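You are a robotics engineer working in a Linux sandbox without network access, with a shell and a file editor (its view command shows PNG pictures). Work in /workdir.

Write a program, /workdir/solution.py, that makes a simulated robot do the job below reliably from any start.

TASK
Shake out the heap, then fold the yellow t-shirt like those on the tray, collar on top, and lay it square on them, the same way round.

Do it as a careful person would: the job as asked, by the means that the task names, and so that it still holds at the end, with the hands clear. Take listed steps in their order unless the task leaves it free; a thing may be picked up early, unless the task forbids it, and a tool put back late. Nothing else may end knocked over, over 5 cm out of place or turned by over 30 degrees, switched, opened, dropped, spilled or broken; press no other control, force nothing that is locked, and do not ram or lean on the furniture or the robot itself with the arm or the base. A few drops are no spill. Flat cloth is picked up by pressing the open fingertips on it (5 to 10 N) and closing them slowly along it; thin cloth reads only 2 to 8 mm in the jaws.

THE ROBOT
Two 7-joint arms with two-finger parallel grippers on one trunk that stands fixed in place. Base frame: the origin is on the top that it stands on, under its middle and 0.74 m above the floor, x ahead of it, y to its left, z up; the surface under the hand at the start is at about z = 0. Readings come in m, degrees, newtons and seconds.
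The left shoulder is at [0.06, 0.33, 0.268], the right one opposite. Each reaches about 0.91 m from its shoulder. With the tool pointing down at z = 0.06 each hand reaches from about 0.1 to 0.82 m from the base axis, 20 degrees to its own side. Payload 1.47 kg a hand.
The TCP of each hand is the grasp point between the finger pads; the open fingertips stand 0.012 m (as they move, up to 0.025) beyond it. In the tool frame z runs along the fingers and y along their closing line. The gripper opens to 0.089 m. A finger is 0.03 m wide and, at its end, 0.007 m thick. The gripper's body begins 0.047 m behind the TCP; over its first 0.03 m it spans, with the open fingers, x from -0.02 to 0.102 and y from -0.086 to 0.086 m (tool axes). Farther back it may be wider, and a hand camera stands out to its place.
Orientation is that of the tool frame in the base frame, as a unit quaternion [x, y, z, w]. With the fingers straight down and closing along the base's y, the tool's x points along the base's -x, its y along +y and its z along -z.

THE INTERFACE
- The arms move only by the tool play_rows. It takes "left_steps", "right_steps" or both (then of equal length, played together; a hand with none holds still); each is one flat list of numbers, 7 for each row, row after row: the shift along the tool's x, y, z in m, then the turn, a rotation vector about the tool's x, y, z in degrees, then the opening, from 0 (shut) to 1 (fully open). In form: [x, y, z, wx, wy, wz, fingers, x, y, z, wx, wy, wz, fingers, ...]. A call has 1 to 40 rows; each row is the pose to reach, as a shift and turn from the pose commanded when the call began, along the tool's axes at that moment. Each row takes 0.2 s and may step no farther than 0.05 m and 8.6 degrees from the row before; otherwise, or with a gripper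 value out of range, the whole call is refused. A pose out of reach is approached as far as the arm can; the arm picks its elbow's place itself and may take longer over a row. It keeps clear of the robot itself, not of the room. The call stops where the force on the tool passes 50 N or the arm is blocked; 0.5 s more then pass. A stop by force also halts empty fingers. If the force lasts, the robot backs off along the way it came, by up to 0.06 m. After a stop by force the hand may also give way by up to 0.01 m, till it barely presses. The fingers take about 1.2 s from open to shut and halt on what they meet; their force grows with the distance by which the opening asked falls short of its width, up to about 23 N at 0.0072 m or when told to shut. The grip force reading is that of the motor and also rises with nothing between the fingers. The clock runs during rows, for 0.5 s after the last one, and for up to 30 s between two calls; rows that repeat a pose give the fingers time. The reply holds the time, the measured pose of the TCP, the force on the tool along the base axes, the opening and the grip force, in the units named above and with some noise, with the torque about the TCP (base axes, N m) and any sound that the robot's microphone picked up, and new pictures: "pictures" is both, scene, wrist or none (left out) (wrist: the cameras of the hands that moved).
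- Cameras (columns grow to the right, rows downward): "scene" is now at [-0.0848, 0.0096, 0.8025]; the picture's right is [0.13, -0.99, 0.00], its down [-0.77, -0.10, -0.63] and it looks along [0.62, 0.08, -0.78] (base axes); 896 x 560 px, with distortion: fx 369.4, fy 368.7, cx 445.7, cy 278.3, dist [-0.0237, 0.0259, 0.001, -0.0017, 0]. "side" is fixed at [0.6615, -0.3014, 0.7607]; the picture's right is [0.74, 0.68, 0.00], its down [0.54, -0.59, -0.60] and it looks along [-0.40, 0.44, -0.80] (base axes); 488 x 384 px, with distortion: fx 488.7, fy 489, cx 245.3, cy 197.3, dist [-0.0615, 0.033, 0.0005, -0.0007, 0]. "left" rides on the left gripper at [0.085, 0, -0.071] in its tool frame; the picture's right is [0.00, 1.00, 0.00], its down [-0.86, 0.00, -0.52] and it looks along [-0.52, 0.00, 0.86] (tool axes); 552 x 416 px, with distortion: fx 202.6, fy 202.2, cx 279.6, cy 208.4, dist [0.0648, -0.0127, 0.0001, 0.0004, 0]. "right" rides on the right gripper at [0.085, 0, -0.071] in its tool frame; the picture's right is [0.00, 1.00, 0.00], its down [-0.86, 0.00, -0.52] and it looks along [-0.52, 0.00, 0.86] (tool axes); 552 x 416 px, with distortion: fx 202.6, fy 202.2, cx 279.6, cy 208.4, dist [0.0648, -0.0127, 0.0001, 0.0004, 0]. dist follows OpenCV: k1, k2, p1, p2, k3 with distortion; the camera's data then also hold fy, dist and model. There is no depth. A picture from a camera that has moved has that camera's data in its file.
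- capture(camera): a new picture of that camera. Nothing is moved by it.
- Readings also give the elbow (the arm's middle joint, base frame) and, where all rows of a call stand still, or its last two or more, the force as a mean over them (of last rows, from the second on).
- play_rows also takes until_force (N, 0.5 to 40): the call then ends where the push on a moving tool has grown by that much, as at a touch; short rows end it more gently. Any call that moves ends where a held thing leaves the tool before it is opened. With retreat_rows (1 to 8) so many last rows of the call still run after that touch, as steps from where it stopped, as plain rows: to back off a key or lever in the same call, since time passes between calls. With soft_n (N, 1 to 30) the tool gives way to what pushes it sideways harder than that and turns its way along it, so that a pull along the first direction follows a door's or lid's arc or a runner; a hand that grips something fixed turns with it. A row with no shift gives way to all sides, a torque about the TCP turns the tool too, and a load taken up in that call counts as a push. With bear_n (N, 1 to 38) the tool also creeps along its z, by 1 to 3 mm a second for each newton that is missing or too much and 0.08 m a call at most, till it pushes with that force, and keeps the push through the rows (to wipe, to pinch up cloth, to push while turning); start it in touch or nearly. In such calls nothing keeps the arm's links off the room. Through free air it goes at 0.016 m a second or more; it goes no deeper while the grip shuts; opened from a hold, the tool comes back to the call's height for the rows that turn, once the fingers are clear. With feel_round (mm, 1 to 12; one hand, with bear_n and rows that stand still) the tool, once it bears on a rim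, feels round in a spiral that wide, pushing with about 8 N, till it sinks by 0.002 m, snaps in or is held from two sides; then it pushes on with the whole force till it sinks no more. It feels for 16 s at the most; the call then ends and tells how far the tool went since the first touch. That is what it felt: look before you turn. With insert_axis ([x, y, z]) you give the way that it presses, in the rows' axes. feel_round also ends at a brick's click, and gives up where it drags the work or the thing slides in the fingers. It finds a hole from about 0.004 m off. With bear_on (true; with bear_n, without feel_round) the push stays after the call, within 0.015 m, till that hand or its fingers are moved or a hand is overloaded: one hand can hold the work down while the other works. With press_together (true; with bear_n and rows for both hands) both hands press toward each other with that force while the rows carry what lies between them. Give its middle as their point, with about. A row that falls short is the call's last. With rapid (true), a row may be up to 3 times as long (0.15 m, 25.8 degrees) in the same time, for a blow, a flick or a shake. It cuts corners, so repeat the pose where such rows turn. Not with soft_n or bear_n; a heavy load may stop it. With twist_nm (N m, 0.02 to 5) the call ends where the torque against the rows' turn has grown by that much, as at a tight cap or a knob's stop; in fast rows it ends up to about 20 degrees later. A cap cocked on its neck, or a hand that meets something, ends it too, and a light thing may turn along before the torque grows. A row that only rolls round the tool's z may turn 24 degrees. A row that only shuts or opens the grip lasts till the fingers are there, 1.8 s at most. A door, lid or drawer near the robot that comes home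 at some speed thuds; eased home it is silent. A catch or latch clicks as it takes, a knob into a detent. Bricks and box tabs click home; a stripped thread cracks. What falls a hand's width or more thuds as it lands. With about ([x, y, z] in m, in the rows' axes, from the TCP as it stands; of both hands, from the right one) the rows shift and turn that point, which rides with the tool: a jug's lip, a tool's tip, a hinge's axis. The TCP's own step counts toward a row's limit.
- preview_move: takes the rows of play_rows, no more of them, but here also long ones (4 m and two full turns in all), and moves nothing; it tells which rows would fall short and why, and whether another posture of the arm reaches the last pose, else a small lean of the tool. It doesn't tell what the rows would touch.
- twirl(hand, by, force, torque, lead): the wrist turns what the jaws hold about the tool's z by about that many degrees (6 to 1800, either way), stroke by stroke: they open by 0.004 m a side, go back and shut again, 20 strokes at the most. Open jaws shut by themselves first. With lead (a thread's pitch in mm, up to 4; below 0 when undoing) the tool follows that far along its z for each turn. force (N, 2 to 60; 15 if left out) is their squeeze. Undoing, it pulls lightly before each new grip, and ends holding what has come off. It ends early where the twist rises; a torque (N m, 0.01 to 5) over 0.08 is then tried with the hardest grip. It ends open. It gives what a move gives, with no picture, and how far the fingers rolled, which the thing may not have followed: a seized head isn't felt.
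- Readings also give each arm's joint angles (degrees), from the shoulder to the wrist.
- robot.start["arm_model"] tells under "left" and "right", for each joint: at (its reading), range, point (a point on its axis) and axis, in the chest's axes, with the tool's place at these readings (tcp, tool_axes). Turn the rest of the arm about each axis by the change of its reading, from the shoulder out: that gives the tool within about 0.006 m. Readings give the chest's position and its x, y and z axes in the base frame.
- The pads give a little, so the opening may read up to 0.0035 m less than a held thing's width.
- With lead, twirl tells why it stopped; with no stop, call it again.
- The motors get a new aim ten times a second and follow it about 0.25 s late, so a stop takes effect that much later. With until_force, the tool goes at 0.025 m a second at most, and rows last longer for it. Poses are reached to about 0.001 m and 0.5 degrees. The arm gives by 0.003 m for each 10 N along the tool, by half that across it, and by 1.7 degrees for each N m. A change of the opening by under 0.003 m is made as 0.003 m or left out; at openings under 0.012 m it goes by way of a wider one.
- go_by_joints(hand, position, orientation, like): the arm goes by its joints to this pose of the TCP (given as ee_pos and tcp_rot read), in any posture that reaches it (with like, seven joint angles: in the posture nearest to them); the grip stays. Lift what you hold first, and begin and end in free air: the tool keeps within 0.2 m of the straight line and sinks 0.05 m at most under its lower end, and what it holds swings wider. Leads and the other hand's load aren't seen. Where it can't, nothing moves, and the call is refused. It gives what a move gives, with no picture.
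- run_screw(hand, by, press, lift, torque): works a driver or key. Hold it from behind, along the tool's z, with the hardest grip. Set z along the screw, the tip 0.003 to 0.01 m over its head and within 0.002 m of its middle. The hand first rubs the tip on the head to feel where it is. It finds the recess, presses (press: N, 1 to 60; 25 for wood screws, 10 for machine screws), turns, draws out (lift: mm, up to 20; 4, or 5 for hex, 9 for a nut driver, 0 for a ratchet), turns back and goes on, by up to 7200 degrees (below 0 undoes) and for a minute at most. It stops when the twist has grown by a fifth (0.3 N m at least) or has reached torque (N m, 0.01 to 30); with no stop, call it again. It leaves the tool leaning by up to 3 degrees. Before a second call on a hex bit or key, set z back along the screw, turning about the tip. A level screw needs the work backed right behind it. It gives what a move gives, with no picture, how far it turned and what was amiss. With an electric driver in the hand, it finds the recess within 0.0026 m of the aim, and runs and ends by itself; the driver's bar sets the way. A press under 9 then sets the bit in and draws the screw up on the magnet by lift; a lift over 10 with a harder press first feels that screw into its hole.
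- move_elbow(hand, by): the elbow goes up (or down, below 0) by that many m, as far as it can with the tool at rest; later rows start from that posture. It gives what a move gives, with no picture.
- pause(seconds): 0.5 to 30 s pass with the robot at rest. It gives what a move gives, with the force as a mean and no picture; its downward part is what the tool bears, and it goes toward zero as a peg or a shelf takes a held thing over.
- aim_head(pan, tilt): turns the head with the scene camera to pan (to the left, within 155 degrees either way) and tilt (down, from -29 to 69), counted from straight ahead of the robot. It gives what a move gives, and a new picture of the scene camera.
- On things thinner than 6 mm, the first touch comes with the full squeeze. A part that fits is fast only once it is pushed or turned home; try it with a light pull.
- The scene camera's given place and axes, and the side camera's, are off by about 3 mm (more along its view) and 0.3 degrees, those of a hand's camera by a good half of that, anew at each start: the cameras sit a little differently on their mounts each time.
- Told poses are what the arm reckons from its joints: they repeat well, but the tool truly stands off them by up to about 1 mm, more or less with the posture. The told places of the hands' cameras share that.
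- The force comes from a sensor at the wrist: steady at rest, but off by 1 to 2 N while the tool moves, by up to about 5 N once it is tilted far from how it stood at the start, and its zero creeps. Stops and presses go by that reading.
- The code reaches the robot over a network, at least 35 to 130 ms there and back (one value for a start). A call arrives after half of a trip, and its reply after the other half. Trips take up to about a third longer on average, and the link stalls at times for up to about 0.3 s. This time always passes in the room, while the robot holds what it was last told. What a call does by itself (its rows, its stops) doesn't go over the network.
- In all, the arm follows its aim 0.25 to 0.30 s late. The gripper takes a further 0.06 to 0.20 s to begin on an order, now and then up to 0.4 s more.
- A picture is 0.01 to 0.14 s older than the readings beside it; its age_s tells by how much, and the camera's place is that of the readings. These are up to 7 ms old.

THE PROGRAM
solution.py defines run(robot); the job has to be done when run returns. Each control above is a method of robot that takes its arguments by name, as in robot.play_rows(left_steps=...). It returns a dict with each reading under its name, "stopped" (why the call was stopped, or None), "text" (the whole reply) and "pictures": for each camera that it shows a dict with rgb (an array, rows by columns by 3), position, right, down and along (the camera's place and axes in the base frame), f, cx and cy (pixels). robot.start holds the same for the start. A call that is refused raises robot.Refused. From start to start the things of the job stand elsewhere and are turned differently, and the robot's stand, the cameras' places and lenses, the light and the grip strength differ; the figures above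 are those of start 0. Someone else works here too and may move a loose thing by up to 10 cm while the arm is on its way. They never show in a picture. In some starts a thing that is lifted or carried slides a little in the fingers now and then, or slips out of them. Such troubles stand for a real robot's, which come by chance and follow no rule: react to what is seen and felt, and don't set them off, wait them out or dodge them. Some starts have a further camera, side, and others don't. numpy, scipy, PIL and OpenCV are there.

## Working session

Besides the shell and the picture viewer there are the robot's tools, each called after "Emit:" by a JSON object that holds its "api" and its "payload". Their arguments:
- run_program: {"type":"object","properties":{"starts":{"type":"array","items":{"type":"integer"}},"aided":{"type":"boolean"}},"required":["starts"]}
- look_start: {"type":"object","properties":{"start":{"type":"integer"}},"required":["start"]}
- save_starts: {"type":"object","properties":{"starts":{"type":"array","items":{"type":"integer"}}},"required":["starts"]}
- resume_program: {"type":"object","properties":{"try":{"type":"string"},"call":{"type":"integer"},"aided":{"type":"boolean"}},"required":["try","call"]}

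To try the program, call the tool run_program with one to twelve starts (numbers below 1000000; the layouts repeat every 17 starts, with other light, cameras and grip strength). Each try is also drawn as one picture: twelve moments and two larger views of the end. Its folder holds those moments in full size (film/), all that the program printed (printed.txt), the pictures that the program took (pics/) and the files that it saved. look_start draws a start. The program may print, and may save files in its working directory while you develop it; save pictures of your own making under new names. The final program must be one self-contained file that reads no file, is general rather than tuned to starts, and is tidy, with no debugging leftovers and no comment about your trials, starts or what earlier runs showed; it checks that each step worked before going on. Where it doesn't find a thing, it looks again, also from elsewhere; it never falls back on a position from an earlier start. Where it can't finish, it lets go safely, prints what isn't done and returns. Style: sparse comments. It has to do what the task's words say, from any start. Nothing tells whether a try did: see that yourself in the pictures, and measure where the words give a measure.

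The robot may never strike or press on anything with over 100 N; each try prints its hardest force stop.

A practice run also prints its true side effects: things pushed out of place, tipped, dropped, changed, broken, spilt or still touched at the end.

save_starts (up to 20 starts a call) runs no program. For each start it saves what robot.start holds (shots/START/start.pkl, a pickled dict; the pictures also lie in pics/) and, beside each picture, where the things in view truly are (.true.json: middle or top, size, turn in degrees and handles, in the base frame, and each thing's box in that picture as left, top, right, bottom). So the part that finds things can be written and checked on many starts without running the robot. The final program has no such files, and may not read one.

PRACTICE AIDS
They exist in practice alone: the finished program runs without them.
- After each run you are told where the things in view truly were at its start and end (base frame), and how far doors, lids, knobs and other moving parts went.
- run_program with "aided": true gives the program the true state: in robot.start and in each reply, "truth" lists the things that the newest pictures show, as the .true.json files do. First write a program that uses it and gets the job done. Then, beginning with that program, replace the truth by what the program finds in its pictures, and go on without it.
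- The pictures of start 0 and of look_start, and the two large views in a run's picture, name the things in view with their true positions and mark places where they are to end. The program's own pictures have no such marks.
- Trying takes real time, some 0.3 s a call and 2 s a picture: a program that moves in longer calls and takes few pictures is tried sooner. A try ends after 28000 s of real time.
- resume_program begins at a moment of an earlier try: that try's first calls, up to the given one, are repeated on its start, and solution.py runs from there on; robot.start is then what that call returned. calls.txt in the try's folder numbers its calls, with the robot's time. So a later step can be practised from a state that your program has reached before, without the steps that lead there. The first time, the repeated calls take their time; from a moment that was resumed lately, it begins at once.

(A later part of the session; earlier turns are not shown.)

```bash
cd /workdir && sed -n 1,290p src/i_job.py
```

```text
# ---------------------------------------------------------------- the job

ATTEMPTS, ROUNDS = 5, 14
PILE_TOP = 0.049
WORK_SPOT = np.array([0.35, 0.0])
HALVING = [(-0.144, 0.28), (-0.144, 0.237), (-0.084, 0.208), (0.006, 0.13), (0.076, 0.052), (0.105, 0.016)]
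TUCKING = np.array([(-0.055, 0.39), (-0.06, 0.33), (-0.135, 0.262), (-0.215, 0.197), (-0.15, 0.165), (-0.08, 0.075),
                    (-0.03, 0.032), (0, 0.015)])
HALVED_HALF, PACKET_HALF = np.array([0.125, 0.2]), np.array([0.122, 0.108])


def trailing(length, top):
    return [(-length, top), (-0.7 * length, 0.72 * min(top, 1.05 * length)), (0, 0.014)]


def outline(half, place):
    return placed(patch(-half[0], *half), place)


class Tuck(Carry):
    """Lifts the halved shirt along one side fold and lays it down there and back, so that both sides end underneath."""

    def __init__(self, points, centre, start=0.0, onto=0.0, strict=True):
        side = np.sign(local(points[0], centre)[1])
        outward = bearing(points[0] - points[1]) + 90 * side
        super().__init__(points, [outward + np.array([0, 30, -30])] * 2, outward, TUCKING + [0, onto], patch(-0.215, 0.02, 0.13), height=start + 0.01,
                         gap=norm(points[0] - points[1]) + 0.005, rise=0.3, leeway=MODEST, on_tray=onto > 0,
                         thickness=(FOUR_LAYERS, TWO_LAYERS) if strict else (ONE_LAYER, ONE_LAYER))
        self.centre, self.turn = np.array([-0.088, local(centre, self.start)[1]]), -90 * side

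    def landing(self, places):
        """Where the shirt comes to lie if the hands let go at these places."""
        return at(placed([self.centre], places)[..., 0, :], places[..., 2] + self.turn)

    def release(self, landing):
        ahead = landing[2] - self.turn
        return np.r_[landing[:2] - turned(self.centre, ahead), ahead]


class Job:
    def __init__(self, robot):
        self.robot = robot
        chest = np.array(robot.start["chest position"], float)
        shoulders = {hand: chest + [0.06, SIDE[hand] * 0.33, 0] for hand in HANDS}
        self.room = Room(shoulders, *self.find_back_wall())
        self.arms = Arms(robot, self.room)
        self.places = self.expected = self.watched = self.top = self.home = self.overlaid = None
        self.inset = 0.0

    # Looking

    def find_back_wall(self):
        for pan in (None, 0, 35, -35):
            reply = self.robot.start if pan is None else self.robot.aim_head(pan=pan, tilt=55)
            clarity, facing, depth = find_table_edge(reply["pictures"]["scene"], np.arange(-21, 68, 1.5), (0.25, 1.1))
            log("wall", float(clarity), float(facing), float(depth))  # DEV
            if clarity > 0.1:
                return facing, depth
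        raise Hopeless("the table's back edge was not found")

    def picture(self, camera):
        reply = self.robot.capture(camera=camera)
        log("  picture", camera, [(t["name"][:6], t.get("own_corners"), t.get("neck"), t.get("lies_open"), t.get("top_z"), t["centre"], t.get("yaw")) for t in reply.get("truth") or [] if "towel" not in t["name"]])  # DEV
        return reply["pictures"][camera]

    def close_look(self, points):
        hand, pose = viewing_pose(self.room, self.arms.rest, points)
        self.arms.park([OTHER[hand]])
        self.arms.travel({hand: pose}, opening=1.0)
        return self.picture(hand)

    def look_at_tray(self, guess, height=PILE_TOP - 0.004):
        """Finds the tray and the pile on it; tells whether they are there."""
        for attempt in range(3):
            corners = placed(TRAY_CORNERS * (1 + 0.2 * attempt), np.r_[guess, self.room.facing][:3])
            picture = self.close_look(at(corners, 0.02))
            view = View(picture, guess, 0.3, height)
            for mask in view.blobs(least=0.015):
                bunting, flags = find_bunting(view, mask)
                if flags.mean() < 0.8 or norm(bunting[:2] - guess[:2]) > 0.1:
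                    continue
                tray, sides = find_tray(picture, bunting)
                log("tray", tray, sides, "bunting", bunting, flags)  # DEV
                if min(sides[:2].max(), sides[2:].max()) > 0.4:
                    top = Folded(Region(mask, view.origin, view.cell), bunting).place
                    self.room.tray, self.top = tray, 0.6 * wrap(carried(top, tray, np.zeros(3)))
                    log("pile", self.top)  # DEV
                    return True
            if not view.blobs():
                return False
            guess = min((view.points[mask].mean(0) for mask in view.blobs()), key=lambda p: norm(p - guess[:2]))
        return False

    def pile(self):
        return carried(self.top, np.zeros(3), self.room.tray)

    def find_tray_again(self):
        if not self.look_at_tray(self.room.tray):
            raise Hopeless("the tray is no longer seen")

    def survey(self):
        room = self.room
        self.arms.draw_in()
        pictures = [self.robot.aim_head(pan=pan, tilt=60)["pictures"]["scene"] for pan in (-100, -55, 0)]
        right, front = (max(find_table_edge(picture, [room.facing - turn], depths) for picture in pictures)
                        for turn, depths in ((90, (0.6, 1.3)), (180, (0.55 - room.depth, 1.0 - room.depth))))
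        log("edges", np.array(right), np.array(front))  # DEV
        room.right_end = right[2] if right[0] > 0.05 else room.right_end
        room.front = -front[2] if front[0] > 0.05 else room.front
        room.note_blind_spots(np.array(pictures[-1]["position"]), self.arms.rest)
        self.places = places_on_table(room)
        views = [View(picture, (0.3, -0.25), 0.7, 0.04, 0.004) for picture in pictures]
        spots = [view.points[mask].mean(0) for view in views for mask in view.blobs(self.off_table(view), 0.002)]
        log("spots", np.array(spots))  # DEV
        around = [room.shoulders["right"][:2] + 0.28 * heading(azimuth) for azimuth in (-70, -120, -20)]
        rightmost = sorted(spots, key=lambda spot: spot[1])
        if not any(self.look_at_tray(spot) for spot in rightmost[:1] + around + rightmost[1:]):
            raise Hopeless("the tray with the folded shirts was not found")

    def off_table(self, view):
        return view.points @ self.room.normal > self.room.depth + 0.1

    def tray_cover(self, view):
        return view.covered(np.vstack([at(placed(TRAY_CORNERS, self.room.tray), 0),
                                       at(placed(TRAY_CORNERS * [0.9, 1], self.room.tray), PILE_TOP + 0.004)]))

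    def cloth_in(self, view):
        """The shirt's silhouette, the place of its print and how well each flag of that is seen."""
        masks = view.blobs(self.off_table(view) | self.tray_cover(view))
        if self.expected is None:
            masks = sorted(masks, key=lambda mask: norm(view.points[mask].mean(0) - self.room.tray[:2]) < 0.2)
        else:
            masks = sorted(masks, key=lambda mask: norm(view.points[mask] - self.expected).min() > 0.1)
        if not masks:
            return None
        region = Region(masks[0], view.origin, view.cell)
        bunting, flags = find_bunting(view, masks[0])
        log("cloth", region.centre, "area", region.area / SHIRT_AREA, "bunting", bunting, flags)  # DEV
        self.expected, self.watched = region.centre, view
        return region, bunting, flags

    def look(self):
        """The shirt's silhouette from the head and its print, as far as they show."""
        self.arms.park()
        for pan in (None, -40, 35, 0):
            picture = self.picture("scene") if pan is None else self.robot.aim_head(pan=pan, tilt=60)["pictures"]["scene"]
            found = self.cloth_in(View(picture, (0.35, -0.15), 0.65, 0.004, 0.0025))
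            if found:
                region, bunting, flags = found
                return region, bunting if flags.mean() > 0.55 else None
        return None, None

    def look_at_folded(self, place, half, height):
        for margin in (0.02, 0.08):
            view = View(self.close_look(at(outline(half + margin, place), height)), place, 0.4, height)
            found = self.cloth_in(view)
            if found is None:
                break
            region, bunting, flags = found
            if norm(region.centre - place[:2]) < 0.04 or margin > 0.02:
                if flags.min() < 0.6:
                    break
                shirt = Folded(region, bunting)
                log("oblong", shirt.place, "size", shirt.length, shirt.width, "bulge", shirt.bulge, "off", shirt.off_centre, "skew", shirt.skew)  # DEV
                return shirt
            place = np.r_[region.centre, place[2]]
        raise Setback("the folded shirt does not show its print")

    def has_moved(self, region):
        """Whether cloth now shows where there was bare wood beside the shirt."""
        view = View(self.picture("scene"), region.centre, 0.42, 0.012, 0.004)
        was_bare = self.watched.values(ndimage.binary_erosion(self.watched.wood, iterations=3), view.points) > 0.5
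        beside = np.abs(region.distance(view.points) - 0.08) < 0.055
        new = view.yellow & was_bare & beside & ~self.tray_cover(view) & ~self.off_table(view)
        log("  new cloth", new.sum() * view.cell ** 2 * 1e4)  # DEV
        return new.sum() * view.cell ** 2 > 0.0012

    # Choosing a hold

    def choose(self, options):
        """The best of these carries, each given with a penalty, extra costs of places and a follow-up cost."""
        best = None
        for penalty, carry, extra, follow_up in sorted(options, key=lambda option: option[0]):
            if best is None or penalty + 1 < best.cost:
                choice = carry.choose(self.room, self.arms.rest, self.places, extra, follow_up)
                best = cheapest([best, choice and choice._replace(cost=choice.cost + penalty)])
        return best

    def pair_effort(self, points):
        return pair_effort(self.room, placed(points, self.places))

    def pinch_cost(self, points, closing):
        """The cost of pinching these two points of what is laid down, as a function of its place."""
        def cost(place):
            return min(Plan(self.room, {hand: pinching_way(point, 0.008, place[2] + closing + 90)
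                                        for hand, point in zip(hands, placed(points, place))},
                            {hand: [0, 180] for hand in HANDS}).cost for hands in (HANDS, HANDS[::-1]))
        return cost

    def hang_by_middle(self, region, height):
        point = region.points[region.distance(region.points[::20]).argmin() * 20]
        point = point - 0.4 * height * unit(point - HEAD_POST[1, :2])
        return self.choose([(0, Carry(point, [[0, 45, 90, 135]], 0, trailing(0.5, 0.5), patch(-0.5, 0, 0.09), height=height,
                                      heaped=height > 0.05),
                             self.pair_effort([[-0.46, 0], [-0.02, 0]]), None)])

    def hang_by_tip(self, region, tip):
        """One hand lets the shirt hang and lays it out long, its lowest tip trailing."""
        point, outward = region.inside_tip(tip)
        return self.choose((8 * (0.6 - length), Carry(point, [[outward, outward + 90]], 0, trailing(length, 0.56), patch(-length, 0, 0.09)),
                            self.pair_effort([[0.04 - length, 0], [-0.02, 0]]), None) for length in (0.6, 0.54))

    def hang_by_ends(self, region, ends, bearings_tried):
        """Both hands take two far tips; the shirt falls open along the line between them."""
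        points, outward = zip(*map(region.inside_tip, ends))
        next_hold = sum(self.pair_effort([[-0.29, 0], [-0.02, end]]) for end in (0.25, -0.25)) / 2
        next_hold += sum(0.7 * (np.abs(wrap(self.places[:, 2] - tried)) < 40) for tried in bearings_tried)
        return self.choose(
            (15 * (0.36 - length), Carry(points, [[a, a + 90] for a in outward], bearing(points[0] - points[1]) + side,
                                         [(-length, 0.4)] + trailing(length, 0.31), patch(-0.33, 0.01, 0.27), gap=0.54),
             next_hold, self.pinch_cost([[0.015, 0.26], [0.015, -0.26]], 45))
            for side, length in itertools.product((90, -90), (0.36, 0.3, 0.24)))

    def hang_by_side(self, fit, previous, sure_of_face):
        """Both hands take a shoulder and the hem corner below it, to lay the shirt flat, turned over or not."""
        options = []
        held, overlaid = fit.last_held(previous)
        for side, over in itertools.product((1, -1), (False, True)):
            found = fit.side_grips(side)
            if found is None or (side == overlaid and not over):
                continue
            points, error = found
            outward = bearing(points[0] - points[1]) + 90 * side
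            wrong_face = (over == (fit.bunting is not None)) * (6 if sure_of_face else 1.5)
            flap = over and side != overlaid
            next_hold, closing = ([[-0.01, 0], [-0.29, 0]], 90) if not wrong_face else ([[-0.045, 0.205], [-0.045, -0.205]], 0)
            options += [(error + wrong_face + 2 * (side == held) + (450 if flap else 350) * (0.39 - length) ** 2,
                         Carry(points, [outward + np.array([0, 35, -35, 70, -70])] * 2, outward + 180 * over,
                               [(-length, 0.43)] + trailing(length, 0.37), patch(-length, 0.02, 0.24), gap=0.425,
                               leaves_flap=flap),
                         self.pair_effort(next_hold), self.pinch_cost(next_hold, closing)) for length in (0.39, 0.35, 0.31, 0.27, 0.23)]
        return self.choose(options)

    def hang_by_waist(self, fit, narrowest):
        """Both hands take the side edges half way down, to lay the shirt down folded in half, chest up."""
        points = fit.waist_grips(narrowest)
        if points is None:
            return None
        collar = bearing(points[1] - points[0]) - 90
        carry = Carry(points, [[collar]] * 2, collar + 180, HALVING, patch(-0.125, 0.125, 0.18),
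                      gap=norm(points[0] - points[1]) + 0.005, rise=0.15, leeway=MODEST, pace=0.035)
        holds = [[[-0.08, y], [0.1, y]] for y in (SIDE_FOLD, -SIDE_FOLD)]
        return self.choose([(0, carry, sum(map(self.pair_effort, holds)) / 2,
                             lambda place: min(self.pinch_cost(hold, 90)(place) for hold in holds))])

    def next_hold(self, region, bunting, history):
        """What to do next with a shirt that looks like this, and how."""
        last, previous = history[-1] if history else (None, None)
        spreads = sum(1 for _ in itertools.takewhile(lambda step: step[0] == "side", reversed(history)))
        bearings = previous.place[2] + np.array([90 * previous.carry.sides[0], 0]) if spreads else None
        fit = ShirtFit(region, bunting, bearings) if region.area > 0.42 * SHIRT_AREA else None
        ends = region.ends()
        log("fit", fit and fit.shape, fit and fit.error, "length", norm(ends[0] - ends[1]))  # DEV
        known = fit and fit.error < (1.25 if spreads else 0.85) and last != "tip"
        if known and spreads and bunting is not None and region.area > 0.8 * SHIRT_AREA and fit.error < 0.8:
            self.overlaid = fit.last_held(previous)[1]
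            yield "waist", self.hang_by_waist(fit, 0.304 if spreads == 1 else 0.285)
        if known and spreads < 5:
            yield "side", self.hang_by_side(fit, previous if spreads else None, spreads and region.area > 0.75 * SHIRT_AREA)
        repeated = [step[0] for step in history[-2:]] == ["ends"] * 2
        if norm(ends[0] - ends[1]) > 0.47 and (last == "tip" or known) and not repeated:
            yield "ends", self.hang_by_ends(region, fit.diagonal() if known else ends,
                                            [choice.place[2] for kind, choice in history if kind == "ends"])
        if last is None and region.area < 0.25 * SHIRT_AREA:
            yield "heap", self.hang_by_middle(region, 0.055)
        trail = placed([previous.carry.profile[0] * [1, 0]], previous.place)[0] if last in ("heap", "tip") else WORK_SPOT
        for tip in sorted(ends, key=lambda end: norm(end - trail)):
            yield "tip", self.hang_by_tip(region, tip)
        yield "middle", self.hang_by_middle(region, 0.02)

    # Handling

    def perform(self, choice, region, widest=None, shake=False):
        if choice is None:
            raise Setback("the hands cannot reach the shirt as it lies")
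        arms, carry, hands, plan = self.arms, choice.carry, choice.hands, choice.plan
        log("carry", hands, "from", carry.points, "to", choice.place, "travel", carry.profile[0, 0], "cost", choice.cost, plan.cost)  # DEV
        arms.travel({**{hand: arms.rest[hand] for hand in HANDS if not arms.resting(hand)},
```

```bash
cd /workdir && sed -n 291,560p src/i_job.py
```

```text
                     **{hand: plan.pose(hand, HOVER) for hand in hands}}, 1.0 if carry.heaped else 0.42)
        if region and self.has_moved(region):
            raise Missed("the shirt was moved")
        arms.play(plan.leg(HOVER, PINCH, hands))
        if carry.heaped:
            arms.set_opening(hands, 0.0)
        else:
            arms.pinch(hands)
        if not all(map(arms.holds, hands, carry.thickness)):
            arms.set_opening(hands, 0.42)
            arms.play({hand: plan.pose(hand, HOVER) for hand in hands})
            raise Missed("the fingers caught too little cloth")
        arms.play(plan.leg(PINCH, HANG, hands), step=carry.pace)
        arms.check_hold(hands)
        if widest:
            arms.stretch(widest)
        if shake:
            arms.shake(hands)
        arms.check_hold(hands)
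        self.picture("scene")  # DEV
        laying, down = carry.plan_laying(self.room, arms.poses(), hands, choice.place), len(carry.profile)
        arms.play(laying.leg(0, down, hands), step=0.03)
        arms.check_hold(hands)
        arms.set_opening(hands, 0.35)
        arms.play(laying.leg(down, down + 1, hands))
        self.expected = placed(carry.footprint, choice.place).mean(0)

    def slide_tray(self, goal, keep_clear=None):
        """Slides the tray by its rim till it stands at the goal."""
        arms, room = self.arms, self.room
        for _ in range(6):
            if is_near(room.tray, goal, 0.015, 5):
                break
            haul = next(filter(None, (plan_haul(room, arms.rest, room.tray, goal, keep_clear, tightest)
                                      for tightest in (0.8, 1.1, 1.4))), None)
            if haul is None:
                break
            hand, plan = haul.hand, haul.plan
            log("haul", hand, haul.end, room.tray, goal, haul.cost)  # DEV
            arms.park([OTHER[hand]])
            arms.travel({hand: plan.pose(hand, 0)}, 0.25)
            self.check_rim(hand, haul.end)
            if abs(local(placed([[haul.end * RIM, 0]], room.tray), haul.path[0])[0, 0] - haul.end * RIM) > 0.008:
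                continue
            arms.play(plan.leg(0, 1, [hand]), step=0.03)
            arms.set_opening([hand], 0.0)
            if 0.002 < arms.reading[hand + "_gripper_width"] < 0.012:
                self.home = room.tray if self.home is None else self.home
                try:
                    arms.play(plan.leg(1, len(haul.path), [hand]), step=0.025)
                except Setback:
                    pass
                tip = arms.pose(hand)
                room.tray = min(haul.path, key=lambda place: norm(placed([[haul.end * RIM, 0]], place)[0] - tip[:2]))
            arms.set_opening([hand], 0.25)
            arms.play({hand: raised(arms.pose(hand), 0.11)})
            self.check_rim(hand, haul.end)
        if not is_near(room.tray, goal, 0.04, 20):
            raise Setback("the tray could not be slid to its place")

    def check_rim(self, hand, end):
        """Corrects the tray's place by the camera of the hand that hovers over one of its ends."""
        seen, sides = find_tray(self.picture(hand), self.room.tray)
        log("rim", seen, local(seen, self.room.tray), sides)  # DEV
        if sides[int(end < 0)] > 0.35:
            self.room.tray = seen
        else:
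            self.find_tray_again()

    # The steps

    def slide_tray_aside(self, region):
        """Slides the tray away if it stands where the shirt is to be spread; tells whether that place is free."""
        room = self.room
        if box_distance(WORK_SPOT, room.tray, TRAY_HALF) > 0.33:
            return True
        turns = np.abs(wrap(self.places[:, 2] - (room.tray if self.home is None else self.home)[2]))
        places = self.places[(turns < 70) & (norm(self.places[:, :2] - WORK_SPOT) > 0.5) & (self.places[:, 1] < 0)]
        costs = (price(room.crowding(placed(TRAY_EDGE, places), tray=False).max(-1)) + (wrap(places[:, 2] - room.tray[2]) / 60) ** 2
                 + 12 * short_of(norm(placed(TRAY_EDGE, places) - WORK_SPOT).min(-1), 0.48)
                 + norm(places[:, :2] - room.tray[:2]))
        for place in places[np.argsort(costs)[:30:2]]:
            if plan_haul(room, self.arms.rest, room.tray, place, region.outline[::8]):
                self.slide_tray(place, region.outline[::8])
                return True
        return False

    def put_shirt_aside(self, region):
        """Lifts the shirt from wherever it is, even from the pile, and sets it down away from the tray."""
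        tray = self.room.tray
        gaps = box_distance(region.outline, tray, TRAY_HALF) if region else np.zeros(1)
        if gaps.max() > 0.1:
            point, height = region.inside_tip(region.outline[gaps.argmax()], 0.025)[0], 0.008
        else:
            point, height = tray[:2] + (0.05 * unit(region.centre - tray[:2]) if region else 0), PILE_TOP + 0.01
        carry = Carry(point, [[0, 45, 90, 135]], 0, [(0, 0.52), (0, 0.08)], patch(-0.12, 0.12, 0.12), height=height, rise=0.3)
        nearness = 10 * short_of(box_distance(self.places, tray, TRAY_HALF), 0.25) + 5 * short_of(self.places[:, 1], 0.1)
        self.perform(self.choose([(0, carry, nearness, None)]), None)

    def make_room(self, handled):
        """Sees to it that the shirt lies on the table, with room around it to be spread."""
        for _ in range(3):
            region = self.look()[0]
            if region is None and not handled:
                raise Hopeless("the shirt is nowhere to be seen")
            on_tray = region is None or region.distance(self.watched.points[self.tray_cover(self.watched)]).min() < 0.008
            if not (on_tray and handled) and self.slide_tray_aside(region):
                return
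            try:
                self.put_shirt_aside(region)
            except Setback as trouble:
                log("setback", str(trouble))  # DEV
                self.arms.withdraw()

    def shake_out_and_halve(self):
        """Works on the shirt till it lies flat and face up, then folds it in half."""
        history, misses = [], 0
        for _ in range(ROUNDS):
            region, bunting = self.look()
            if region is None:
                break
            steps = (step for step in self.next_hold(region, bunting, history) if step[1])
            kind, choice = next(itertools.islice(steps, misses // 2 % 2, None), (None, None))
            log("step", kind)  # DEV
            try:
                if kind == "waist":
                    self.perform(choice, region, choice.carry.span + 0.03)
                    return choice.place + [0, 0, 180]
                self.perform(choice, region, {"ends": 0.59, "side": 0.48}.get(kind), shake=True)
                history, misses = history + [(kind, choice)], 0
            except Setback as trouble:
                log("setback", str(trouble))  # DEV
                self.arms.withdraw()
                misses += 1
                if not isinstance(trouble, Missed):
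                    history, misses, self.expected = history + [("middle", choice)], 0, None
        raise Setback("the shirt could not be shaken out flat")

    def plan_stacking(self, tuck, shirt, tries=24):
        """Where the tray has to stand for this carry to lay the shirt from its place on the pile."""
        room, trays = self.room, tuck.landing(self.places)
        turns = np.abs(wrap(trays[:, 2] - room.tray[2]))
        kept = (turns < 150) & (np.abs(wrap(trays[:, 2] - shirt[2])) < 110) & (box_distance(trays, shirt, PACKET_HALF) > 0.13)
        edges = placed(TRAY_EDGE, trays[kept])
        extra = (price(strain(box_distance(edges, shirt, PACKET_HALF).min(-1), 0.05, 0.02)) + (turns[kept] / 120) ** 2
                 + price(room.crowding(edges, tray=False).max(-1)) + norm(trays[kept, :2] - room.tray[:2]))

        def hauling(place):
            haul = plan_haul(room, self.arms.rest, room.tray, tuck.landing(place), outline(PACKET_HALF, shirt))
            return 10 * haul.cost if haul else INFEASIBLE

        return tuck.choose(room, self.arms.rest, self.places[kept], extra, hauling, tries)

    def fold_sides(self, place, misses):
        """Folds both sides of the halved shirt under; tells where it then lies."""
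        shirt = self.look_at_folded(place, HALVED_HALF, 0.01)
        if not (0.222 < shirt.length < 0.262 and abs(shirt.skew) < 8 and np.abs(shirt.sides[1:4]).min() > 0.13):
            raise Setback("the shirt is not folded in half neatly")
        self.inset, options = 0.018 * (misses > 0), []
        for side in (1, -1):
            tuck = Tuck(shirt.grips(side, self.inset), shirt.place, strict=misses < 2)
            sleeve_hidden = (side * shirt.sides).max() < 0.18
            hold = np.array([[0.005, -0.088 * side], [0.005, 0.088 * side]])

            def stacking(place, tuck=tuck, hold=hold):
                packet = tuck.landing(place)
                choice = self.plan_stacking(Tuck(placed(hold, place), packet, onto=PILE_TOP), packet, 8)
                return 20 * choice.cost if choice else INFEASIBLE

            leaves_room = -2 * np.clip(norm(tuck.landing(self.places)[:, :2] - self.room.tray[:2]), 0, 0.75)
            options.append((1.5 * sleeve_hidden + 4 * (side == self.overlaid) - 2, tuck, self.pair_effort(hold) + leaves_room, stacking))
        choice = self.choose(options)
        self.perform(choice, shirt.region, choice and choice.carry.span + 0.02)
        return choice.carry.landing(choice.place)

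    def onto_pile(self, tucks, aim):
        return cheapest(tuck.choose(self.room, self.arms.rest, tuck.release(aim)[None]) for tuck in tucks)

    def stack(self, place, misses):
        """Slides the tray to where both hands reach it and lays the folded shirt on the pile."""
        for _ in range(3):
            packet = self.look_at_folded(place, PACKET_HALF, 0.018)
            sides = [side for side in (1, -1) if abs(packet.edge(side).mean() - 0.112) < 0.021 and np.ptp(packet.edge(side)) < 0.025]
            if not (0.222 < packet.length < 0.264 and 0.16 < packet.width < 0.26 and sides):
                raise Setback("the shirt is not folded to the size of the others")
            place = packet.place
            tucks = [Tuck(packet.grips(side, max(self.inset, 0.012 * (misses > 0))), place, onto=PILE_TOP, strict=misses < 2) for side in sides]
            if self.onto_pile(tucks, self.room.tray):
                self.find_tray_again()
                choice = self.onto_pile(tucks, self.pile())
                if choice:
                    self.perform(choice, packet.region, choice.carry.span + 0.02)
                    return packet, choice.carry
            choice = cheapest(self.plan_stacking(tuck, place) for tuck in tucks)
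            if choice is None:
                break
            self.slide_tray(choice.carry.landing(choice.place), outline(PACKET_HALF, place))
        raise Setback("there is no room for the tray beside the folded shirt")

    def square_up(self, packet, tuck):
        """Checks how the shirt lies on the pile, and lays it anew if it is not square on it."""
        for retries in (2, 1, 0):
            picture = self.close_look(at(outline(PACKET_HALF + 0.025, self.pile()), 0.06))
            view, above = (View(picture, self.pile(), 0.3, PILE_TOP + height) for height in (0.015, 0.03))
            if not view.blobs():
                break
            bunting, flags = find_bunting(above, above.blobs()[0])
            shirt = carried(packet.place, packet.bunting, bunting)
            reach = np.abs(np.percentile(local(view.points[view.blobs()[0]], self.pile()), [0.3, 99.7], axis=0)).max(0)
            along, across = local(shirt, self.pile())[0], local(bunting, self.pile())[1]
            turn = wrap(bunting[2] - self.pile()[2])
            log("stacked", "reach", reach - PACKET_HALF, "along", along, "across", across, "turn", turn, "flags", flags.min())  # DEV
            if flags.min() < 0.6:
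                break
            if ((reach < PACKET_HALF + 0.016).all() and abs(along) + abs(packet.length / 2 - PACKET_HALF[0]) < 0.02
                    and abs(across) < 0.018 and abs(turn) < 7):
                return
            if retries:
                grips = placed(local(tuck.points, packet.bunting), bunting)
                again = Tuck(grips, shirt, start=PILE_TOP, onto=PILE_TOP, strict=False)
                self.perform(self.onto_pile([again], self.pile()), None, again.span + 0.02)
        raise Setback("the shirt does not lie square on the pile")

    def patiently(self, step, place):
        """Repeats a step in which the shirt was not taken up."""
        for misses in range(4):
            try:
                return step(place, misses)
            except Missed as trouble:
                log("setback", str(trouble))  # DEV
                self.arms.withdraw()
        raise Setback("the folded shirt could not be taken up")

    def work(self):
        self.survey()
        for attempt in range(ATTEMPTS):
            try:
                self.make_room(handled=attempt > 0)
                place = self.patiently(self.fold_sides, self.shake_out_and_halve())
                return self.square_up(*self.patiently(self.stack, place))
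            except Setback as trouble:
                log("setback", str(trouble))  # DEV
                self.arms.withdraw()
                self.expected = None
        raise Hopeless("the shirt is not folded neatly on the pile")

    def put_tray_back(self):
        if self.home is not None:
            self.slide_tray(self.home)


def run(robot):
    job = Job(robot)
    for step in (job.work, job.put_tray_back, job.arms.park):
        try:
            step()
        except (Hopeless, Setback) as reason:
            print("Not done:", reason)
            log("NOT DONE", str(reason))  # DEV
            job.arms.withdraw()
    job.picture("scene")  # DEV
```

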